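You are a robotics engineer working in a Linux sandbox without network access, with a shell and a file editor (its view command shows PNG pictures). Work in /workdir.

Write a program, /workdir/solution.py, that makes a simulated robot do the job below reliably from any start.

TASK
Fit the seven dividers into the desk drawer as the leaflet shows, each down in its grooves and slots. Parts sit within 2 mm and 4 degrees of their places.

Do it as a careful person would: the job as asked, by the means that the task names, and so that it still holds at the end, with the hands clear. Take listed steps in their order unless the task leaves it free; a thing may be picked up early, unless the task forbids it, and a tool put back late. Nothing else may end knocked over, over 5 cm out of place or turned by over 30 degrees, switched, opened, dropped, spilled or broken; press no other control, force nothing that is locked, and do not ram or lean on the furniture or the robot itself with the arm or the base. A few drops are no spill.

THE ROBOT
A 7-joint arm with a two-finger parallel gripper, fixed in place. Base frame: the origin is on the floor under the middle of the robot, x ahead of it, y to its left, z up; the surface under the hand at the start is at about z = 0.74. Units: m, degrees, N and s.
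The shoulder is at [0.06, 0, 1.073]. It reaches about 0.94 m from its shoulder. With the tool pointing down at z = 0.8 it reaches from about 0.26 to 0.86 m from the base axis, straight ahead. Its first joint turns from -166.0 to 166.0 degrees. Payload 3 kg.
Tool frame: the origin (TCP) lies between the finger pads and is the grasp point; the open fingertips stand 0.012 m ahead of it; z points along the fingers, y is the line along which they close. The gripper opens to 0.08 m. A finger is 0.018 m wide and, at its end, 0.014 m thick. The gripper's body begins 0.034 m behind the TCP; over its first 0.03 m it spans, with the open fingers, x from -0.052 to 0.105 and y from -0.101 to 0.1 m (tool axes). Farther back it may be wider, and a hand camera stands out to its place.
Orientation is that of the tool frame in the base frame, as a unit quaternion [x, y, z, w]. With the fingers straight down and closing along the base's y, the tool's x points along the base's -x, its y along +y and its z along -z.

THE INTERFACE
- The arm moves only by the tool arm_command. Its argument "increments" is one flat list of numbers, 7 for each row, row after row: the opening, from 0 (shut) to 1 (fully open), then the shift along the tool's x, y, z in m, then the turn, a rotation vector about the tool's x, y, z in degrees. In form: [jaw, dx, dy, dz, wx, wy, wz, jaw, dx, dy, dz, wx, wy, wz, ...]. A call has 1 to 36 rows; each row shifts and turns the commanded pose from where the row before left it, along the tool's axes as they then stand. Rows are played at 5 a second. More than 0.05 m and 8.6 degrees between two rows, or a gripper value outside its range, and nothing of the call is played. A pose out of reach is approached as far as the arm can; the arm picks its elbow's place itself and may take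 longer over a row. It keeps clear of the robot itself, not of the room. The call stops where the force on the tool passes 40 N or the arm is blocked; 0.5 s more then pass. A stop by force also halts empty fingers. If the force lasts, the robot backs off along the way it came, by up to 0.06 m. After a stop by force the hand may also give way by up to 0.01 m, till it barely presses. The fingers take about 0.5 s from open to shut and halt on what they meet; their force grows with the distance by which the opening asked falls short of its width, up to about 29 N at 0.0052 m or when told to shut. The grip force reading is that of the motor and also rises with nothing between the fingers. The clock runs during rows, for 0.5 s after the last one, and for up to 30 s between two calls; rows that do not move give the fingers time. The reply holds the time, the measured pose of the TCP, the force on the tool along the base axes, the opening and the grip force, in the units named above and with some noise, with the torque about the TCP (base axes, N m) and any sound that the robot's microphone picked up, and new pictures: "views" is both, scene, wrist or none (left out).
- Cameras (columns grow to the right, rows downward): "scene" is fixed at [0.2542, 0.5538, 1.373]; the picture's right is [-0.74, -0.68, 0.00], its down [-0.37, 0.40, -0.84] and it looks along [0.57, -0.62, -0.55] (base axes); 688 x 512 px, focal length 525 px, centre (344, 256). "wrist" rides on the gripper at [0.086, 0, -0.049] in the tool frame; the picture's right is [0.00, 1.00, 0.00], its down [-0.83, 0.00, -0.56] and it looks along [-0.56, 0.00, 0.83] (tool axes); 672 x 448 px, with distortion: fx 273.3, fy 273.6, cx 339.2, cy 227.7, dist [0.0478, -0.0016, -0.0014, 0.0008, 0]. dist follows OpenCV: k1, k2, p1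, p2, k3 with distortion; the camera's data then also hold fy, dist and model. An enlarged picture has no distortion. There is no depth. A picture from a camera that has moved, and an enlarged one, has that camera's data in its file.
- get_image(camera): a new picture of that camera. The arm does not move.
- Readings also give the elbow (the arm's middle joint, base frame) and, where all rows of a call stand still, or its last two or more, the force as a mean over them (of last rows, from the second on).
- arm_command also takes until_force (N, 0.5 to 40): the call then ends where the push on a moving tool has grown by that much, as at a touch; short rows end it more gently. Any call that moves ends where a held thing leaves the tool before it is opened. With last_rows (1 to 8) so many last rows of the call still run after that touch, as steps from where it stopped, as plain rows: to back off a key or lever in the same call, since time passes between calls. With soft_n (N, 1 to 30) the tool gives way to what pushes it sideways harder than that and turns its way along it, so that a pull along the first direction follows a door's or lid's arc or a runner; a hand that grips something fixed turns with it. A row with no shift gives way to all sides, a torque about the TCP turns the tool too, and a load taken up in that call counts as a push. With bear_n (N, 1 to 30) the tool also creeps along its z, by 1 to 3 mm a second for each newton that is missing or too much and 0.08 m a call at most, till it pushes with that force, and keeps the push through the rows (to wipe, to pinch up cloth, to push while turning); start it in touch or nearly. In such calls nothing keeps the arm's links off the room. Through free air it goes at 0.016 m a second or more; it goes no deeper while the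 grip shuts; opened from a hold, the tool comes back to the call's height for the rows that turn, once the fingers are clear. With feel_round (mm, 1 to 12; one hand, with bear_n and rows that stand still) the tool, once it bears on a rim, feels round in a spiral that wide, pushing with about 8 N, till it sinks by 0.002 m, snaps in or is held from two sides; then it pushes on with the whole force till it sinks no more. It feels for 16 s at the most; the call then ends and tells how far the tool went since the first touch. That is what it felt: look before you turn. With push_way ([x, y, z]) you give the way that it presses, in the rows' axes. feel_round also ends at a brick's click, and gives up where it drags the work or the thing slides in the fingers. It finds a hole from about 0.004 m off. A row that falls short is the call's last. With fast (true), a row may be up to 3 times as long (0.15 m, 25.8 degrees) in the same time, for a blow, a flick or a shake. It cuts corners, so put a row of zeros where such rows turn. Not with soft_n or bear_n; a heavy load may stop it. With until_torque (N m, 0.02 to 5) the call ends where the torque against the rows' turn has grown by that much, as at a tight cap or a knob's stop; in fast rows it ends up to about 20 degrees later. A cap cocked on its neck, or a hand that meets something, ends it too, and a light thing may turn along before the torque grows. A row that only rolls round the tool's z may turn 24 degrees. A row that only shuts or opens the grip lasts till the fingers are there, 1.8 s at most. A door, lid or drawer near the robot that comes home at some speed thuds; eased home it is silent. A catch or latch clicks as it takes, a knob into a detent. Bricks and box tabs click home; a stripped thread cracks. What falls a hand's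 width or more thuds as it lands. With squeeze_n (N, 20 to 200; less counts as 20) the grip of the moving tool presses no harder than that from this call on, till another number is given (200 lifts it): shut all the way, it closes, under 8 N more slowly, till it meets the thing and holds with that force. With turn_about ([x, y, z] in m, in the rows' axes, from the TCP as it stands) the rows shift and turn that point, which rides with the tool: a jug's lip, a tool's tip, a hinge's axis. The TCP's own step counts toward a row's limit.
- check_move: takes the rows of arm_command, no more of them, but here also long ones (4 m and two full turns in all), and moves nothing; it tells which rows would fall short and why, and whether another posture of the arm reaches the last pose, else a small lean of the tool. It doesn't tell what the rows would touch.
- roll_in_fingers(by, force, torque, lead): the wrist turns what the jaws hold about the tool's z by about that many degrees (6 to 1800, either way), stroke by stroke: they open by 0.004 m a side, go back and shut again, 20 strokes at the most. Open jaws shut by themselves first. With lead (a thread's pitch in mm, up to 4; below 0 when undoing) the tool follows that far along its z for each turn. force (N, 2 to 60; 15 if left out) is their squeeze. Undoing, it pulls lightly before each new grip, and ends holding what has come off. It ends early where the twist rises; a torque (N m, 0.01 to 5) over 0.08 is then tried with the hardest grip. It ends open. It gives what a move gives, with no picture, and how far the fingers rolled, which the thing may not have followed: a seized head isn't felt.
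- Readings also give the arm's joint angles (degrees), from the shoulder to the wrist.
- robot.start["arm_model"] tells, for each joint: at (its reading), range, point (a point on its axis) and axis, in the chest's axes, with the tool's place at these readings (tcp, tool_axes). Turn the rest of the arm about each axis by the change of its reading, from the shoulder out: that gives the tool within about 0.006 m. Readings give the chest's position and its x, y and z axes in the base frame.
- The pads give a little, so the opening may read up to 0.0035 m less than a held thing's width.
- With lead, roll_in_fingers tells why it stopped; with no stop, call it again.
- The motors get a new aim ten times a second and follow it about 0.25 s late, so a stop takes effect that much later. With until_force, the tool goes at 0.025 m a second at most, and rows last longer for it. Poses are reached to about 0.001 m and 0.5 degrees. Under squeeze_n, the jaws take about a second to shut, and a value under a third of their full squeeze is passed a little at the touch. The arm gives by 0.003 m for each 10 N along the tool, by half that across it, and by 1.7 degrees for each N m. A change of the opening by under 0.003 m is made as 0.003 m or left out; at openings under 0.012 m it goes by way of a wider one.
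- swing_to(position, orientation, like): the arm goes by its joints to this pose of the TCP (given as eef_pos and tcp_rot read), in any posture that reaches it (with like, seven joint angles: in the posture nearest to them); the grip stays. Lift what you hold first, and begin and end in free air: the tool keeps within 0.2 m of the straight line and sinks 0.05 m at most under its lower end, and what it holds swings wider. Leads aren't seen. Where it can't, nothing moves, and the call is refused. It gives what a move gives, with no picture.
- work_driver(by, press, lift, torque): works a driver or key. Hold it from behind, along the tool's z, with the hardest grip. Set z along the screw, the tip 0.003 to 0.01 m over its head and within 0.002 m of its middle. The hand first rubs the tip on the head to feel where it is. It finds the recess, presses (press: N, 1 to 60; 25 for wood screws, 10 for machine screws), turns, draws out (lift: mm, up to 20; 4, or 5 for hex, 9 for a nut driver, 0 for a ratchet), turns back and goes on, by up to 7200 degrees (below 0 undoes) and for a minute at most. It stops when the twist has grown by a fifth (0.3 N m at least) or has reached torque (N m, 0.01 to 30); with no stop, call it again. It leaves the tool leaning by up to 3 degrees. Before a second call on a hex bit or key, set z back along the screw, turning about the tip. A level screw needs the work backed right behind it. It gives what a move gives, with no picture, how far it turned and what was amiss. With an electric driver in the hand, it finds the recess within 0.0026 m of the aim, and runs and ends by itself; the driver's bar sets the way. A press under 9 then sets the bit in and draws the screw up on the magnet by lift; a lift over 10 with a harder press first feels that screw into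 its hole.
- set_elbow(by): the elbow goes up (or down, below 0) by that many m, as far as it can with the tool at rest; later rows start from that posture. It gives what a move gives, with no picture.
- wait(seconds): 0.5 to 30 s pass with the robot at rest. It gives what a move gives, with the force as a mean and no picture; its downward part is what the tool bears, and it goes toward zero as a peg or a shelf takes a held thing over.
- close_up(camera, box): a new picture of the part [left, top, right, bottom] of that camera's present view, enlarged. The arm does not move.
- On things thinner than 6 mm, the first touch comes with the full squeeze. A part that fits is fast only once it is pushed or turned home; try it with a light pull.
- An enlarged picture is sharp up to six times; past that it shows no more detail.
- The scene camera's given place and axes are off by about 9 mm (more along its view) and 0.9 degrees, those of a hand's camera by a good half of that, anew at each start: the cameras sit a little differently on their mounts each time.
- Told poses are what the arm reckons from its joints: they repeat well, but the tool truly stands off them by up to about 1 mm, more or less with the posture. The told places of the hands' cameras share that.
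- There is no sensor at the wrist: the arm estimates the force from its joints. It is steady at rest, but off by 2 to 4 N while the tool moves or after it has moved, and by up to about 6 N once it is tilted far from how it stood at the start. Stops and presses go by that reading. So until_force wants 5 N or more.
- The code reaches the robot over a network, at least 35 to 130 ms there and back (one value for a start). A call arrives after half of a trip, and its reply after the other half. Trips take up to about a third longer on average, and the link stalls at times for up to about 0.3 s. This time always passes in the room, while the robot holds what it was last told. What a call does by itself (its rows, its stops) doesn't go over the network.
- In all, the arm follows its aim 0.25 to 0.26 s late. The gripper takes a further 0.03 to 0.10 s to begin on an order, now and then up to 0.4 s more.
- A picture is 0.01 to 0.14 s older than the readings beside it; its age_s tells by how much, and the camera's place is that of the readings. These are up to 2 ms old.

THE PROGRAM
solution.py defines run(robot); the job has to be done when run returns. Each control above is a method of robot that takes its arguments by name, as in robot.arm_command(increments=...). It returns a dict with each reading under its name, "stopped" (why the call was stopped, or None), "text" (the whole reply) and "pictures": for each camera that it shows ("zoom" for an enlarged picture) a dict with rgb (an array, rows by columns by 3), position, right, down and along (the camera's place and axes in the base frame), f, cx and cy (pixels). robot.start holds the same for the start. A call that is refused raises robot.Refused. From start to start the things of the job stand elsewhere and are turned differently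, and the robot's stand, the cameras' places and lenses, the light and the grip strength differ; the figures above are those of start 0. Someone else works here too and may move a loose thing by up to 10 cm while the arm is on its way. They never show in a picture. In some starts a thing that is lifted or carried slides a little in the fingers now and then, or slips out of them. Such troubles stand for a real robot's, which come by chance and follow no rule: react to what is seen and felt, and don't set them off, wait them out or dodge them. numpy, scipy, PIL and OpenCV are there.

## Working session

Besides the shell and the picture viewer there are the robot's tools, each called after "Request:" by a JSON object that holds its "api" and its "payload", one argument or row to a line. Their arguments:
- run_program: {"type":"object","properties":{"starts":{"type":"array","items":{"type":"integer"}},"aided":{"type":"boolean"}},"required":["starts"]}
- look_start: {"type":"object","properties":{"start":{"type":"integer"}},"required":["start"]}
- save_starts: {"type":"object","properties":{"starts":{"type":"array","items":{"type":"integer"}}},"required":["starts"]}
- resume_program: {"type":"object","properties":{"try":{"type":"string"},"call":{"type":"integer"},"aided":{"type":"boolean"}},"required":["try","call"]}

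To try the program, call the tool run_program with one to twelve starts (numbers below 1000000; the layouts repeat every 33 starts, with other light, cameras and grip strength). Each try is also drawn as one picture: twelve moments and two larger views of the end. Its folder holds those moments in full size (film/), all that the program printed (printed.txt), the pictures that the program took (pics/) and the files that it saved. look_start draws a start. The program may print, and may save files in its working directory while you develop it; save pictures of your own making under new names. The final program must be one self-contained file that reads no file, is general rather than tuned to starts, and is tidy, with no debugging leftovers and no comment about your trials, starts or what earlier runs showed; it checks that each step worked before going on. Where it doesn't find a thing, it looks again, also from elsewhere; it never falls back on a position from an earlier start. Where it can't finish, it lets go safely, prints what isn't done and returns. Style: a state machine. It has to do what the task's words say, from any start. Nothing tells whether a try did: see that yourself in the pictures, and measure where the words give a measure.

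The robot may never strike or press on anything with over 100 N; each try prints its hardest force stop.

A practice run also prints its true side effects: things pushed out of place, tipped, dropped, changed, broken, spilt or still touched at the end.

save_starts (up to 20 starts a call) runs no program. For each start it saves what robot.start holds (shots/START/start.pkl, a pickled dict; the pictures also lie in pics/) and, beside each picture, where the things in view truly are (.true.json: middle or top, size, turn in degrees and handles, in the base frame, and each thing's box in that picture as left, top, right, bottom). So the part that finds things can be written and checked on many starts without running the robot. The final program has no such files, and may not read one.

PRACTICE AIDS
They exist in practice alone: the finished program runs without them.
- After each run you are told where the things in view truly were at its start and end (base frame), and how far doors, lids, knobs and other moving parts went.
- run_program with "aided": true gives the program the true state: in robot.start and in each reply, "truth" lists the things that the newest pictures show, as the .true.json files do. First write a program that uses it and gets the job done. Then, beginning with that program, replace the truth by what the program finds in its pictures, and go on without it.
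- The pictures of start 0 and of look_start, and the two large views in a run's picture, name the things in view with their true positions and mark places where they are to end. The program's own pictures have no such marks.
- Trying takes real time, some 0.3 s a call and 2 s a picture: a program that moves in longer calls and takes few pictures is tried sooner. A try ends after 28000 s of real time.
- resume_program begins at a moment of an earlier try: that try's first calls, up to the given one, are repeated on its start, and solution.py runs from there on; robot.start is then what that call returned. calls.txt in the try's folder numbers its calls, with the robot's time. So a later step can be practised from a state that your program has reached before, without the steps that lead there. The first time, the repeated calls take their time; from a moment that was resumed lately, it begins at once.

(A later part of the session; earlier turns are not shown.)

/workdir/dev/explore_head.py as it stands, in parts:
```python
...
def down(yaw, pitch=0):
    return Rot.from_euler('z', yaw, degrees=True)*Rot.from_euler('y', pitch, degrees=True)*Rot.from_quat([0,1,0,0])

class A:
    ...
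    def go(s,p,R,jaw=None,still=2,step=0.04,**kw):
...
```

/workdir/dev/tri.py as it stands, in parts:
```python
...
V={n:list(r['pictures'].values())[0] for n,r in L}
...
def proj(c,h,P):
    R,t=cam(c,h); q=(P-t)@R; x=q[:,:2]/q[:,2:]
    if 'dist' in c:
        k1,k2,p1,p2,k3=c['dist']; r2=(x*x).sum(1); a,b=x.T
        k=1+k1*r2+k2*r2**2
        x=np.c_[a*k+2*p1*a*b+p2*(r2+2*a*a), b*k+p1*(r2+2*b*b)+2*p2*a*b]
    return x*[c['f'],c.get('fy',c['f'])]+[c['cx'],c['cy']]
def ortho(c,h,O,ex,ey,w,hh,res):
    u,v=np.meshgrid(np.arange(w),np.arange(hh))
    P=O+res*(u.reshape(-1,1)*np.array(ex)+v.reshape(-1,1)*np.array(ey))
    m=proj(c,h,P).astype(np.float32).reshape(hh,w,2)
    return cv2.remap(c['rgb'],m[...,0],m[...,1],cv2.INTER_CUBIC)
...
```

Request:
{"api": "run_program", "payload": {
  "starts": [4,1],
  "aided": true
}}

```text
start 4: the program ran to its end; ended at 83 s after 66 calls; force stops 0; side effects: none; picture: runs/008_start4/film.png
truly, at the start (base frame, m): long divider middle [0.715, 0.165, 0.78], turned 0.0 degrees; long divider middle [0.715, 0.21, 0.78], turned 0.0 degrees; cross divider middle [0.715, 0.255, 0.78], turned 0.0 degrees; cross divider middle [0.715, 0.3, 0.78], turned 0.0 degrees; short divider middle [0.715, -0.295, 0.78], turned 0.0 degrees; short divider middle [0.715, -0.345, 0.78], turned 0.0 degrees; short divider middle [0.715, -0.395, 0.78], turned 0.0 degrees
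truly, at the end (base frame, m): long divider middle [0.715, 0.165, 0.78], turned 0.0 degrees; long divider middle [0.715, 0.21, 0.78], turned 0.0 degrees; cross divider middle [0.715, 0.255, 0.78], turned 0.0 degrees; cross divider middle [0.715, 0.3, 0.78], turned 0.0 degrees; short divider middle [0.715, -0.295, 0.78], turned 0.0 degrees; short divider middle [0.715, -0.345, 0.78], turned 0.0 degrees; short divider middle [0.715, -0.395, 0.78], turned 0.0 degrees; grooved desk drawer middle [0.708, -0.06, 0.792], turned -90.0 degrees; divider kit board middle [0.715, -0.06, 0.756], turned -90.0 degrees; divider leaflet middle [1.035, -0.063, 0.873], turned -85.0 degrees; trolley kit board middle [0.72, -0.04, 0.56], turned -90.0 degrees
plain
 0.16 -0.28 -0.28 :  0.32 -0.14 -0.80 |-0.03  0.18  0.09 ||  0.32 -0.24 -0.50 |-0.03  0.19  0.08 ||  0.42 -0.14 -0.10 |-0.04  0.17  0.09 ||
-0.58  0.38  0.25 :  0.28 -0.18 -0.20 |-0.02  0.17  0.11 ||  0.08 -0.08 -0.40 |-0.03  0.17  0.10 ||  0.18  0.02 -0.20 |-0.06  0.15  0.11 ||
 0.13  0.28  0.03 : -0.32 -0.47 -0.10 |-0.02  0.15 -0.13 || -0.22 -0.47 -1.00 |-0.01  0.18 -0.12 || -0.02 -0.47 -0.60 |-0.05  0.18 -0.11 ||
 0.52  0.38 -0.30 : -0.12 -0.18 -0.10 |-0.02  0.17  0.07 || -0.22 -0.28  0.00 |-0.01  0.16  0.06 ||  0.08 -0.38  0.00 |-0.03  0.17  0.07 ||
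 0.43 -0.56  0.14 :  0.24 -0.47 -0.20 | 0.01  0.17  0.00 ||  0.44 -0.47  0.00 |-0.03  0.18  0.00 ||  0.24 -0.37 -0.20 |-0.03  0.18 -0.00 ||
fixedside
-0.39  0.44  0.02 : -0.26 -0.09  0.30 | 0.07  0.17  0.05 || -0.16 -0.09  0.60 | 0.09  0.17  0.06 || -0.56 -0.09  0.70 | 0.07  0.17  0.05 ||
-0.24 -0.09 -0.28 :  0.01  0.06  0.90 | 0.01  0.18  0.28 || -0.09 -0.34  0.80 | 0.02  0.19  0.29 || -0.09 -0.14  0.60 |-0.01  0.19  0.28 ||
-0.45  0.20  0.09 :  0.50 -0.15  0.20 | 0.11  0.18 -0.04 ||  0.70 -0.05  0.70 | 0.10  0.19 -0.04 ||  0.70 -0.15  0.50 | 0.10  0.17 -0.03 ||
 0.14 -0.14  0.30 : -0.14 -0.36  0.90 | 0.10  0.19  0.20 || -0.14 -0.36  1.10 | 0.10  0.18  0.20 || -0.14 -0.46  1.10 | 0.08  0.19  0.20 ||
 0.58  0.22  0.09 :  0.02 -0.12  1.00 | 0.05  0.21  0.13 || -0.08  0.08  1.10 | 0.06  0.24  0.11 ||  0.02  0.08  1.20 | 0.05  0.24  0.12 ||
slow
 0.23 -0.13 -0.22 :  0.07 -0.27  0.70 | 0.06  0.23 -0.19 ||  0.07 -0.17  0.60 | 0.06  0.23 -0.18 || -0.03 -0.07  1.00 | 0.05  0.23 -0.18 ||
 0.27  0.03 -0.11 :  0.33  0.07  0.10 | 0.04  0.22 -0.09 ||  0.33  0.17  0.30 | 0.04  0.23 -0.07 ||  0.13 -0.03  0.50 | 0.07  0.21 -0.08 ||
-0.02  0.47  0.26 : -0.23  0.18  0.00 | 0.06  0.23  0.29 || -0.23  0.08  0.10 | 0.05  0.23  0.33 || -0.23  0.08  0.30 | 0.05  0.21  0.29 ||
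-0.17  0.09 -0.11 : -0.01 -0.17  0.00 | 0.05  0.23 -0.08 || -0.11 -0.17 -0.30 | 0.05  0.23 -0.08 || -0.11 -0.17  0.00 | 0.04  0.24 -0.07 ||
 0.11 -0.19 -0.07 :  0.41  0.21 -0.30 | 0.07  0.24 -0.03 ||  0.31  0.11  0.00 | 0.04  0.21 -0.03 ||  0.21  0.11  0.30 | 0.02  0.22 -0.02 ||

start 1: the program ran to its end; ended at 84 s after 66 calls; force stops 0; side effects: none; picture: runs/008_start1/film.png
truly, at the start (base frame, m): long divider middle [0.283, 0.728, 0.78], turned 45.0 degrees; long divider middle [0.251, 0.76, 0.78], turned 45.0 degrees; cross divider middle [0.219, 0.792, 0.78], turned 45.0 degrees; cross divider middle [0.188, 0.824, 0.78], turned 45.0 degrees; short divider middle [0.608, 0.403, 0.78], turned 45.0 degrees; short divider middle [0.644, 0.368, 0.78], turned 45.0 degrees; short divider middle [0.679, 0.332, 0.78], turned 45.0 degrees; grooved desk drawer middle [0.437, 0.564, 0.792], turned -45.0 degrees; divider kit board middle [0.442, 0.569, 0.756], turned -45.0 degrees
truly, at the end (base frame, m): long divider middle [0.283, 0.728, 0.78], turned 45.0 degrees; long divider middle [0.251, 0.76, 0.78], turned 45.0 degrees; cross divider middle [0.219, 0.792, 0.78], turned 45.0 degrees; cross divider middle [0.188, 0.824, 0.78], turned 45.0 degrees; short divider middle [0.608, 0.403, 0.78], turned 45.0 degrees; short divider middle [0.644, 0.368, 0.78], turned 45.0 degrees; short divider middle [0.679, 0.332, 0.78], turned 45.0 degrees; grooved desk drawer middle [0.437, 0.564, 0.792], turned -45.0 degrees; divider kit board middle [0.442, 0.569, 0.756], turned -45.0 degrees; divider leaflet middle [0.639, 0.803, 0.873], turned -42.0 degrees
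plain
 0.16 -0.28 -0.28 : -1.19 -0.01  0.60 |-0.01  0.10  0.01 || -1.19 -0.01  0.00 |-0.02  0.10  0.03 || -1.19  0.27  1.10 |-0.08  0.10  0.01 ||
-0.58  0.38  0.25 : -1.04  0.15  0.80 |-0.03  0.10  0.04 || -1.04  0.15  1.20 |-0.07  0.12  0.05 || -1.18  0.01  0.80 |-0.08  0.10  0.04 ||
 0.13  0.28  0.03 : -0.93  0.08  0.50 |-0.05  0.11 -0.19 || -0.93  0.37  0.70 |-0.06  0.10 -0.17 || -1.00  0.16  0.60 |-0.05  0.10 -0.18 ||
 0.52  0.38 -0.30 : -0.75 -0.15  1.00 |-0.05  0.09 -0.01 || -0.75 -0.44  1.10 |-0.09  0.13 -0.00 || -0.97 -0.36  1.40 |-0.09  0.12 -0.01 ||
 0.43 -0.56  0.14 : -0.49 -0.04  1.30 |-0.05  0.12 -0.08 || -0.42  0.03  1.50 |-0.09  0.13 -0.08 || -0.56 -0.11  1.00 |-0.09  0.12 -0.05 ||
fixedside
-0.39  0.44  0.02 : -0.98 -0.08  1.40 |-0.15  0.14 -0.37 || -1.12 -0.08  1.90 |-0.16  0.16 -0.38 || -1.26 -0.22  1.40 |-0.15  0.12 -0.39 ||
-0.24 -0.09 -0.28 : -0.73  0.00  1.30 |-0.18  0.15 -0.36 || -0.87  0.15  2.00 |-0.21  0.16 -0.38 || -1.01 -0.14  1.70 |-0.21  0.16 -0.36 ||
-0.45  0.20  0.09 : -0.43 -0.07  2.30 |-0.01 -0.22 -0.28 || -0.36  0.00  1.40 | 0.02 -0.22 -0.28 || -0.36  0.14  1.70 |-0.00 -0.22 -0.28 ||
 0.14 -0.14  0.30 : -0.92  0.23  2.10 | 0.10 -0.09 -0.12 || -0.85  0.30  1.90 | 0.09 -0.09 -0.13 || -0.78  0.23  1.90 | 0.10 -0.10 -0.15 ||
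 0.58  0.22  0.09 : -0.84 -0.03  2.10 |-0.01 -0.08 -0.22 || -0.70  0.11  2.10 |-0.01 -0.08 -0.24 || -0.98 -0.17  1.90 |-0.01 -0.09 -0.23 ||
slow
 0.23 -0.13 -0.22 : -0.70 -0.59  1.70 |-0.02 -0.07 -0.04 || -0.77 -0.24  2.10 |-0.03 -0.08 -0.04 || -0.98 -0.31  1.50 |-0.02 -0.08 -0.05 ||
 0.27  0.03 -0.11 : -0.96  0.01  1.70 |-0.02 -0.07  0.05 || -1.10 -0.27  0.90 |-0.02 -0.09  0.06 || -1.17  0.08  2.00 |-0.04 -0.06  0.06 ||
-0.02  0.47  0.26 : -0.45 -0.20  0.90 |-0.03 -0.08 -0.07 || -0.66  0.15  1.80 |-0.05 -0.08 -0.06 || -0.80  0.01  1.00 |-0.03 -0.06 -0.08 ||
-0.17  0.09 -0.11 : -1.04  0.14  0.80 |-0.04 -0.07 -0.42 || -1.04  0.28  1.40 |-0.06 -0.08 -0.43 || -1.04  0.42  1.20 |-0.05 -0.06 -0.44 ||
 0.11 -0.19 -0.07 : -0.33  0.14  0.60 |-0.02 -0.07 -0.39 || -0.26  0.21  1.00 |-0.04 -0.07 -0.40 || -0.19  0.28  0.40 |-0.02 -0.08 -0.38 ||
```

```bash
cd /workdir; sed -e "s/^        print('go'.*/        pass/" dev/explore_head.py > solution.py; cat >> solution.py <<'E'
def run(robot):
    a=A(robot)
    L=[t for t in robot.start['truth'] if t['name']=='long divider'][0]
    yaw=L['yaw']; K=Rot.from_euler('z',yaw,degrees=True)
    c=np.array([*L['centre'][:2],0.755])-K.apply([0,.225,0])
    W=lambda u,v,z: c+K.apply(np.array([u,v,z])/1000)
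    M=Rot.from_matrix(np.array([[0,1,0],[-.8264,0,-.5631],[-.5631,0,.8264]]).T)
    def err(r):
        c=r['pictures']['wrist']; R=Rot.from_matrix(np.c_[c['right'],c['down'],c['along']])*M.inv()
        e=a.R.inv().apply(np.array(r['eef_pos'])-a.p)*1000; er=np.degrees((a.R.inv()*R).as_rotvec())
        return np.r_[e,er]
    def path(pts,**kw):
        rows=[]
        for p,R in pts:
            rows+=[0,*a.R.inv().apply(p-a.p),*np.degrees((a.R.inv()*R).as_rotvec())]; a.p,a.R=p,R
        return robot.arm_command(increments=[float(x) for x in rows],**kw)
    rng=np.random.default_rng(0)
    a.go(W(45,0,140),down(yaw+90),jaw=0)
    np.set_printoptions(precision=2,suppress=True,linewidth=200)
    for mode in ('dither','fastdither','big','ramp','ramp2'):
        E=[]
        for i in range(7):
            d=rng.uniform(-.6,.6,2); dy=rng.uniform(-.3,.3)
            P=lambda z,du=0,dv=0,dw=0:(W(45+d[0]+du,d[1]+dv,z),down(yaw+90+dy+dw))
            if mode=='dither': pts=[P(120,s*2,s*1.,s) for s in (.9,-.8,.7,-.6,.5,-.4,.3,-.2,.1) for _ in range(2)]+[P(120),P(115),P(110)]
            if mode=='fastdither': pts=[P(120-.5*k,s*2,s*1.,s) for k,s in enumerate(np.linspace(1.5,0,18)*(-1)**np.arange(18))]+[P(110)]
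            if mode=='big': pts=[P(125,8,8,5)]*3+[P(120,4,4,2.5),P(115),P(110)]
            if mode=='ramp': pts=[P(120,3,3,1.5)]*3+[P(110+10*s,3*s,3*s,1.5*s) for s in np.linspace(1,0,12)]
            if mode=='ramp2': pts=[P(120,5,5,3)]*3+[P(110+10*s,5*s,5*s,3*s) for s in np.linspace(1,0,14)**2]
            E.append(err(path(pts,views='wrist')))
            if i==6: e2=err(path([P(107),P(104)],views='wrist'))
        E=np.array(E); print(mode,'mean',E.mean(0),'sd',E.std(0,ddof=1),'after',e2-E[-1]); print('   y',E[:,1],'yaw',E[:,5],flush=True)
    out=[]
    for k in range(10):
        out.append(err(path([(a.p,Rot.from_euler('z',0.08,degrees=True)*a.R)],views='wrist'))[5])
    print('steps',np.array(out))
E
```

```text
(no output)
```

Request:
{"api": "run_program", "payload": {
  "starts": [4,1],
  "aided": true
}}

```text
start 4: the program ran to its end; ended at 148 s after 51 calls; force stops 0; side effects: none; picture: runs/009_start4/film.png
truly, at the start (base frame, m): long divider middle [0.715, 0.165, 0.78], turned 0.0 degrees; long divider middle [0.715, 0.21, 0.78], turned 0.0 degrees; cross divider middle [0.715, 0.255, 0.78], turned 0.0 degrees; cross divider middle [0.715, 0.3, 0.78], turned 0.0 degrees; short divider middle [0.715, -0.295, 0.78], turned 0.0 degrees; short divider middle [0.715, -0.345, 0.78], turned 0.0 degrees; short divider middle [0.715, -0.395, 0.78], turned 0.0 degrees
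truly, at the end (base frame, m): long divider middle [0.715, 0.165, 0.78], turned 0.0 degrees; long divider middle [0.715, 0.21, 0.78], turned 0.0 degrees; cross divider middle [0.715, 0.255, 0.78], turned 0.0 degrees; cross divider middle [0.715, 0.3, 0.78], turned 0.0 degrees; short divider middle [0.715, -0.295, 0.78], turned 0.0 degrees; short divider middle [0.715, -0.345, 0.78], turned 0.0 degrees; short divider middle [0.715, -0.395, 0.78], turned 0.0 degrees; grooved desk drawer middle [0.708, -0.06, 0.792], turned -90.0 degrees; divider kit board middle [0.715, -0.06, 0.756], turned -90.0 degrees; divider leaflet middle [1.035, -0.063, 0.873], turned -85.0 degrees; trolley kit board middle [0.72, -0.04, 0.56], turned -90.0 degrees
dither mean [ 0.55 -0.47 -0.11  0.03 -0.01 -0.01] sd [0.27 0.25 0.3  0.05 0.02 0.13] after [ 0.    0.    0.2  -0.03 -0.02 -0.02]
   y [-0.54 -0.28 -0.37 -0.48 -0.07 -0.79 -0.74] yaw [ 0.27 -0.18 -0.03 -0.02 -0.04 -0.04 -0.02]
fastdither mean [ 0.38  0.24  0.1  -0.01 -0.06  0.05] sd [0.25 0.54 0.12 0.1  0.09 0.1 ] after [-0.2   0.   -0.2  -0.02 -0.03 -0.01]
   y [-0.45 -0.16  0.08  0.02  0.27  0.89  1.03] yaw [ 0.23 -0.01  0.01  0.   -0.04  0.12  0.08]
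big mean [-0.17  0.9   0.24 -0.1  -0.01 -0.03] sd [0.2  0.31 0.26 0.08 0.09 0.17] after [ 0.2  -0.1  -0.4   0.01 -0.   -0.02]
   y [0.71 1.47 0.6  1.09 1.   0.76 0.69] yaw [ 0.13  0.17  0.14 -0.14 -0.16 -0.23 -0.15]
ramp mean [ 1.43  1.85 -0.6  -0.07  0.04  0.2 ] sd [0.84 0.72 0.28 0.07 0.02 0.16] after [ 0.2   0.1   0.2  -0.01 -0.02 -0.02]
   y [0.9  1.14 1.63 1.83 2.02 2.54 2.9 ] yaw [ 0.22 -0.09  0.28  0.11  0.42  0.24  0.26]
ramp2 mean [ 1.76  2.37 -0.17 -0.03  0.06  0.16] sd [0.44 0.2  0.33 0.11 0.06 0.17] after [0.5  0.5  0.3  0.03 0.   0.5 ]
   y [2.5  2.42 2.2  2.54 2.58 2.28 2.06] yaw [0.32 0.1  0.07 0.06 0.48 0.07 0.03]
steps [0.59 0.17 0.27 0.35 0.43 0.51 0.59 0.12 0.23 0.31]

start 1: the program ran to its end; ended at 148 s after 51 calls; force stops 0; side effects: none; picture: runs/009_start1/film.png
truly, at the start (base frame, m): long divider middle [0.283, 0.728, 0.78], turned 45.0 degrees; long divider middle [0.251, 0.76, 0.78], turned 45.0 degrees; cross divider middle [0.219, 0.792, 0.78], turned 45.0 degrees; cross divider middle [0.188, 0.824, 0.78], turned 45.0 degrees; short divider middle [0.608, 0.403, 0.78], turned 45.0 degrees; short divider middle [0.644, 0.368, 0.78], turned 45.0 degrees; short divider middle [0.679, 0.332, 0.78], turned 45.0 degrees; grooved desk drawer middle [0.437, 0.564, 0.792], turned -45.0 degrees; divider kit board middle [0.442, 0.569, 0.756], turned -45.0 degrees
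truly, at the end (base frame, m): long divider middle [0.283, 0.728, 0.78], turned 45.0 degrees; long divider middle [0.251, 0.76, 0.78], turned 45.0 degrees; cross divider middle [0.219, 0.792, 0.78], turned 45.0 degrees; cross divider middle [0.188, 0.824, 0.78], turned 45.0 degrees; short divider middle [0.608, 0.403, 0.78], turned 45.0 degrees; short divider middle [0.644, 0.368, 0.78], turned 45.0 degrees; short divider middle [0.679, 0.332, 0.78], turned 45.0 degrees; grooved desk drawer middle [0.437, 0.564, 0.792], turned -45.0 degrees; divider kit board middle [0.442, 0.569, 0.756], turned -45.0 degrees; divider leaflet middle [0.639, 0.803, 0.873], turned -42.0 degrees
dither mean [-0.16 -0.45  0.2   0.01  0.05 -0.2 ] sd [0.37 0.38 0.28 0.05 0.03 0.16] after [-0.5  -0.07 -0.5  -0.03  0.01  0.01]
   y [-0.09 -0.34 -0.98 -0.65 -0.68  0.13 -0.57] yaw [-0.21 -0.27 -0.19  0.03 -0.34 -0.01 -0.42]
fastdither mean [-0.67  0.38  0.33 -0.01  0.06 -0.22] sd [0.27 0.58 0.3  0.21 0.07 0.12] after [-0.07  0.07  0.5  -0.01  0.01 -0.01]
   y [-0.42 -0.05  0.18  0.12  0.72  0.93  1.2 ] yaw [-0.32 -0.3  -0.05 -0.13 -0.38 -0.12 -0.23]
big mean [-0.73  0.95  0.43 -0.02  0.08 -0.12] sd [0.2  0.37 0.32 0.08 0.09 0.09] after [-0.07  0.35 -0.3  -0.05  0.01 -0.05]
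   y [0.71 0.71 0.52 1.27 1.53 1.17 0.76] yaw [ 0.   -0.11 -0.25 -0.11 -0.2  -0.04 -0.12]
ramp mean [ 0.69  2.35 -0.11  0.   -0.12 -0.04] sd [0.95 0.76 0.25 0.04 0.02 0.17] after [-0.14 -0.28 -0.7   0.06  0.    0.01]
   y [1.75 1.15 2.17 2.22 2.91 2.97 3.28] yaw [-0.23  0.08 -0.23 -0.    0.12  0.16 -0.16]
ramp2 mean [ 1.29  2.68  0.04  0.02 -0.04  0.01] sd [0.49 0.33 0.37 0.04 0.13 0.13] after [ 0.    0.    0.3  -0.02  0.02  0.  ]
   y [2.33 2.53 3.15 2.38 2.51 3.03 2.86] yaw [-0.13  0.06  0.22 -0.08 -0.13  0.06  0.05]
steps [0.13 0.21 0.29 0.37 0.45 0.04 0.11 0.19 0.27 0.35]
```

```bash
cd /workdir; cat > /tmp/bias.py <<'E'
import glob,cv2,numpy as np
from PIL import Image
def width(im,rows,tf):
    p=tf(im[rows[0]:rows[1],290:385].astype(np.float64)).mean(0)
    g=np.linalg.norm(p[1:]-p[:-1],axis=1)
    o=np.argsort(-g); a=o[0]; b=[j for j in o if 18<abs(j-a)<34][0]
    out=[]
    for j in sorted((a,b)):
        d=(p[j+3]-p[j-2]); gg=(p[1:]-p[:-1])@d/np.linalg.norm(d)
        out.append((j+.5*(gg[j-1]-gg[j+1])/(gg[j-1]-2*gg[j]+gg[j+1]), (gg[j-2:j+3]*np.arange(j-2,j+3)).sum()/gg[j-2:j+3].sum()))
    return np.subtract(out[1],out[0])
T={'log60':lambda x:np.log(x+60),'plain':lambda x:x,'g1.5':lambda x:x**1.5,'lin':lambda x:x**2.2}
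for s in (0,1,2,4,5,8):
    fs=sorted(glob.glob(f'runs/007_start{s}/pics/*_wrist.png'))[1:]
    for k in (0,):
        A,B=[np.array(Image.open(f).convert('RGB')) for f in fs[2*k:2*k+2]]
        print(s,k,{n:np.round(np.mean([width(A,(r,r+3),t)-width(B,(r,r+3),t) for r in range(6,90,3)],0),2).tolist() for n,t in T.items()})
        print('    ',A[30,312:330,0],B[30,312:330,2])
E
python3 /tmp/bias.py
```

```text
Traceback (most recent call last):
  File "/tmp/bias.py", line 17, in <module>
    print(s,k,{n:np.round(np.mean([width(A,(r,r+3),t)-width(B,(r,r+3),t) for r in range(6,90,3)],0),2).tolist() for n,t in T.items()})
                                   ~~~~~^^^^^^^^^^^^^
  File "/tmp/bias.py", line 10, in width
    out.append((j+.5*(gg[j-1]-gg[j+1])/(gg[j-1]-2*gg[j]+gg[j+1]), (gg[j-2:j+3]*np.arange(j-2,j+3)).sum()/gg[j-2:j+3].sum()))
                                                                   ~~~~~~~~~~~^~~~~~~~~~~~~~~~~~~
ValueError: operands could not be broadcast together with shapes (0,) (5,) 
```

```bash
cd /workdir; sed -i 's/290:385/280:395/; s/o=np.argsort(-g);/g[:5]=0; g[-5:]=0; o=np.argsort(-g);/' /tmp/bias.py; python3 /tmp/bias.py
cat > /tmp/col.py <<'E'
import sys; sys.path.insert(0,'dev')
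import pickle,json,numpy as np,cv2
from tri import proj
np.set_printoptions(precision=2,suppress=True,linewidth=200)
pts={'board':[(-140,-330,0),(-130,-280,0),(-140,340,0),(120,-300,0)],'floor':[(30,60,6),(30,-60,6),(60,0,6)],'panel':[(-115,80,74),(-115,-80,74)],'wall':[(115,0,35),(115,100,35),(115,-100,35)],'long':[(-75,225,40),(-25,225,42),(25,225,42)],'cross':[(0,360,42),(-60,360,42),(60,360,42)],'short':[(0,-235,40),(-40,-235,40),(40,-235,40)],'table':[(-230,0,-15),(-230,200,-15)]}
out={k:[] for k in pts}
for s in range(36):
    d=pickle.load(open(f'shots/{s}/start.pkl','rb')); t=json.load(open(f'shots/{s}/pics/000_scene.true.json'))['things']
    L=[x for x in t if x['name']=='long divider'][0]; a=np.radians(L['yaw']); R=np.array([[np.cos(a),-np.sin(a),0],[np.sin(a),np.cos(a),0],[0,0,1]])
    c0=np.r_[L['centre'][:2],.755]-R@[0,.225,0]; c=d['pictures']['wrist']
    for k,p in pts.items():
        x=proj(c,np.zeros(6),c0+np.array(p)/1000@R.T); v=[c['rgb'][int(b)-1:int(b)+2,int(a)-1:int(a)+2].mean((0,1)) for a,b in x if 5<a<667 and 5<b<300]
        if len(v)>=2: out[k].append(np.median(v,0))
for k,v in out.items():
    v=np.array(v); l=np.log(v+10); f=np.c_[l.mean(1),l[:,0]-l[:,1],l[:,1]-l[:,2]]
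    print(k,len(v),np.median(v,0),'lum,r-g,g-b: p15',np.percentile(f,15,0),'p50',np.median(f,0),'p85',np.percentile(f,85,0))
E
python3 /tmp/col.py
```

```text
0 0 {'log60': [-0.17, -0.11], 'plain': [-0.41, -0.99], 'g1.5': [-1.03, -0.43], 'lin': [-1.27, -0.87]}
     [203 178 178 175 169 162 159 156 153 149 145 143 137 125 110 106 102 102] [ 74 106 106 109 109 109 110 111 112 111 110 114 113 125 177 180 180 180]
1 0 {'log60': [0.08, 0.43], 'plain': [-0.33, 0.17], 'g1.5': [-0.56, 0.01], 'lin': [-0.81, -0.2]}
     [179 236 239 235 232 232 231 230 229 229 230 231 229 230 231 230 230 230] [176  92  79  80  77  76  78  78  76  75  74  75  75  77  77  76  73  74]
2 0 {'log60': [0.53, 0.53], 'plain': [0.1, 0.27], 'g1.5': [-0.16, 0.09], 'lin': [-0.48, -0.19]}
     [110 111 111 111 110 108 132 204 249 255 254 249 248 249 250 253 253 252] [226 229 228 231 228 225 225 194 110  82  82  83  81  77  78  77  78  77]
4 0 {'log60': [0.22, 0.15], 'plain': [-0.14, -0.03], 'g1.5': [-0.43, -0.1], 'lin': [-0.74, -0.28]}
     [228 225 224 225 219 220 222 220 221 225 224 220 223 221 221 224 226 227] [65 65 65 65 62 64 62 62 62 64 65 64 61 61 59 59 63 62]
5 0 {'log60': [4.62, 2.9], 'plain': [2.43, 3.29], 'g1.5': [-5.28, 3.3], 'lin': [3.8, 3.54]}
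     [195 195 194 198 196 197 200 199 200 188 162 149 147 144 143 137 129 126] [ 75  70  70  68  72  74  73  71  72  77  93 103 107 108 111 113 114 116]
8 0 {'log60': [0.08, -0.08], 'plain': [-0.19, -0.25], 'g1.5': [-0.36, -0.34], 'lin': [-0.58, -0.48]}
     [234 233 234 233 233 233 233 232 231 232 231 232 231 232 233 231 232 239] [71 69 69 67 69 71 70 70 70 70 69 71 70 69 69 70 72 72]
board 28 [106.97 113.5  118.94] lum,r-g,g-b: p15 [ 4.69 -0.07 -0.03] p50 [ 4.82 -0.04 -0.01] p85 [ 4.95 -0.02  0.02]
floor 24 [215.83 212.61 205.44] lum,r-g,g-b: p15 [ 5.28 -0.01  0.02] p50 [5.4  0.01 0.03] p85 [5.51 0.03 0.06]
panel 26 [223.86 219.56 215.22] lum,r-g,g-b: p15 [ 5.3  -0.02 -0.01] p50 [5.43 0.01 0.01] p85 [5.52 0.03 0.05]
wall 5 [164.67 137.44 107.44] lum,r-g,g-b: p15 [4.93 0.17 0.19] p50 [4.99 0.19 0.2 ] p85 [5.01 0.21 0.26]
long 24 [136.58 108.5   76.64] lum,r-g,g-b: p15 [4.57 0.11 0.17] p50 [4.75 0.21 0.29] p85 [5.   0.27 0.37]
cross 12 [90.28 77.33 70.69] lum,r-g,g-b: p15 [ 4.37  0.01 -0.02] p50 [4.48 0.17 0.1 ] p85 [4.65 0.22 0.15]
short 18 [ 99.11 119.72  95.28] lum,r-g,g-b: p15 [ 4.64 -0.2   0.15] p50 [ 4.74 -0.17  0.19] p85 [ 4.87 -0.13  0.22]
table 25 [211.94 196.06 165.33] lum,r-g,g-b: p15 [5.21 0.04 0.13] p50 [5.29 0.07 0.16] p85 [5.37 0.1  0.19]
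```

```bash
cd /workdir; cat > /tmp/o.py <<'E'
import sys; sys.path.insert(0,'dev')
from tri import *
from PIL import Image, ImageDraw
p,h,dv=pickle.load(open('dev/geo.pkl','rb'))
L6=dict(pickle.load(open('runs/006_start3/log.pkl','rb'))); V['end']=L6['end']['pictures']['wrist']
O=np.array([.665,-.01,.755])
def panel(n,o,ex,ey,w,hh,res,grid):
    c=V[n]; k=tuple(np.round(c['position'],2))
    im=Image.fromarray(ortho(c,h+dv.get(k,0),O+np.array(o)/1000,ex,ey,w,hh,res/1000)); d=ImageDraw.Draw(im)
    ax=int(np.argmax(np.abs(ex))); ay=int(np.argmax(np.abs(ey)))
    for i in range(0,w,int(round(grid/res))): d.line([i,0,i,hh],fill=(255,0,0)); d.text((i+2,2),'%g'%round(o[ax]+ex[ax]*i*res),fill=(255,255,0))
    for i in range(0,hh,int(round(grid/res))): d.line([0,i,w,i],fill=(255,0,0)); d.text((2,i+12),'%g'%round(o[ay]+ey[ay]*i*res),fill=(255,255,0))
    return im
W=Image.new('RGB',(1640,1020))
W.paste(panel('short_c5',(55,-233,55),(1,0,0),(0,0,-1),300,600,.1,5),(0,0))
W.paste(panel('short_a5',(-85,-233,55),(1,0,0),(0,0,-1),200,600,.1,5),(310,0))
W.paste(panel('over90_slot5',(-10,223,55),(1,0,0),(0,0,-1),200,400,.1,5),(520,0))
W.paste(panel('side90_groove5',(35,150,65),(1,0,0),(0,0,-1),200,200,.1,5),(520,405))
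W.paste(panel('cross_a5',(-115,362,55),(1,0,0),(0,0,-1),200,600,.1,5),(730,0))
W.paste(panel('L',(-160,150,18),(0,1,0),(1,0,0),480,640,.5,20),(940,0))
W.paste(panel('end',(-160,-400,18),(0,1,0),(1,0,0),1600,400,.5,20).crop((0,0,1600,400)),(0,620))
W.save('/tmp/m.png')
E
python3 /tmp/o.py
```

```text
(no output)
```

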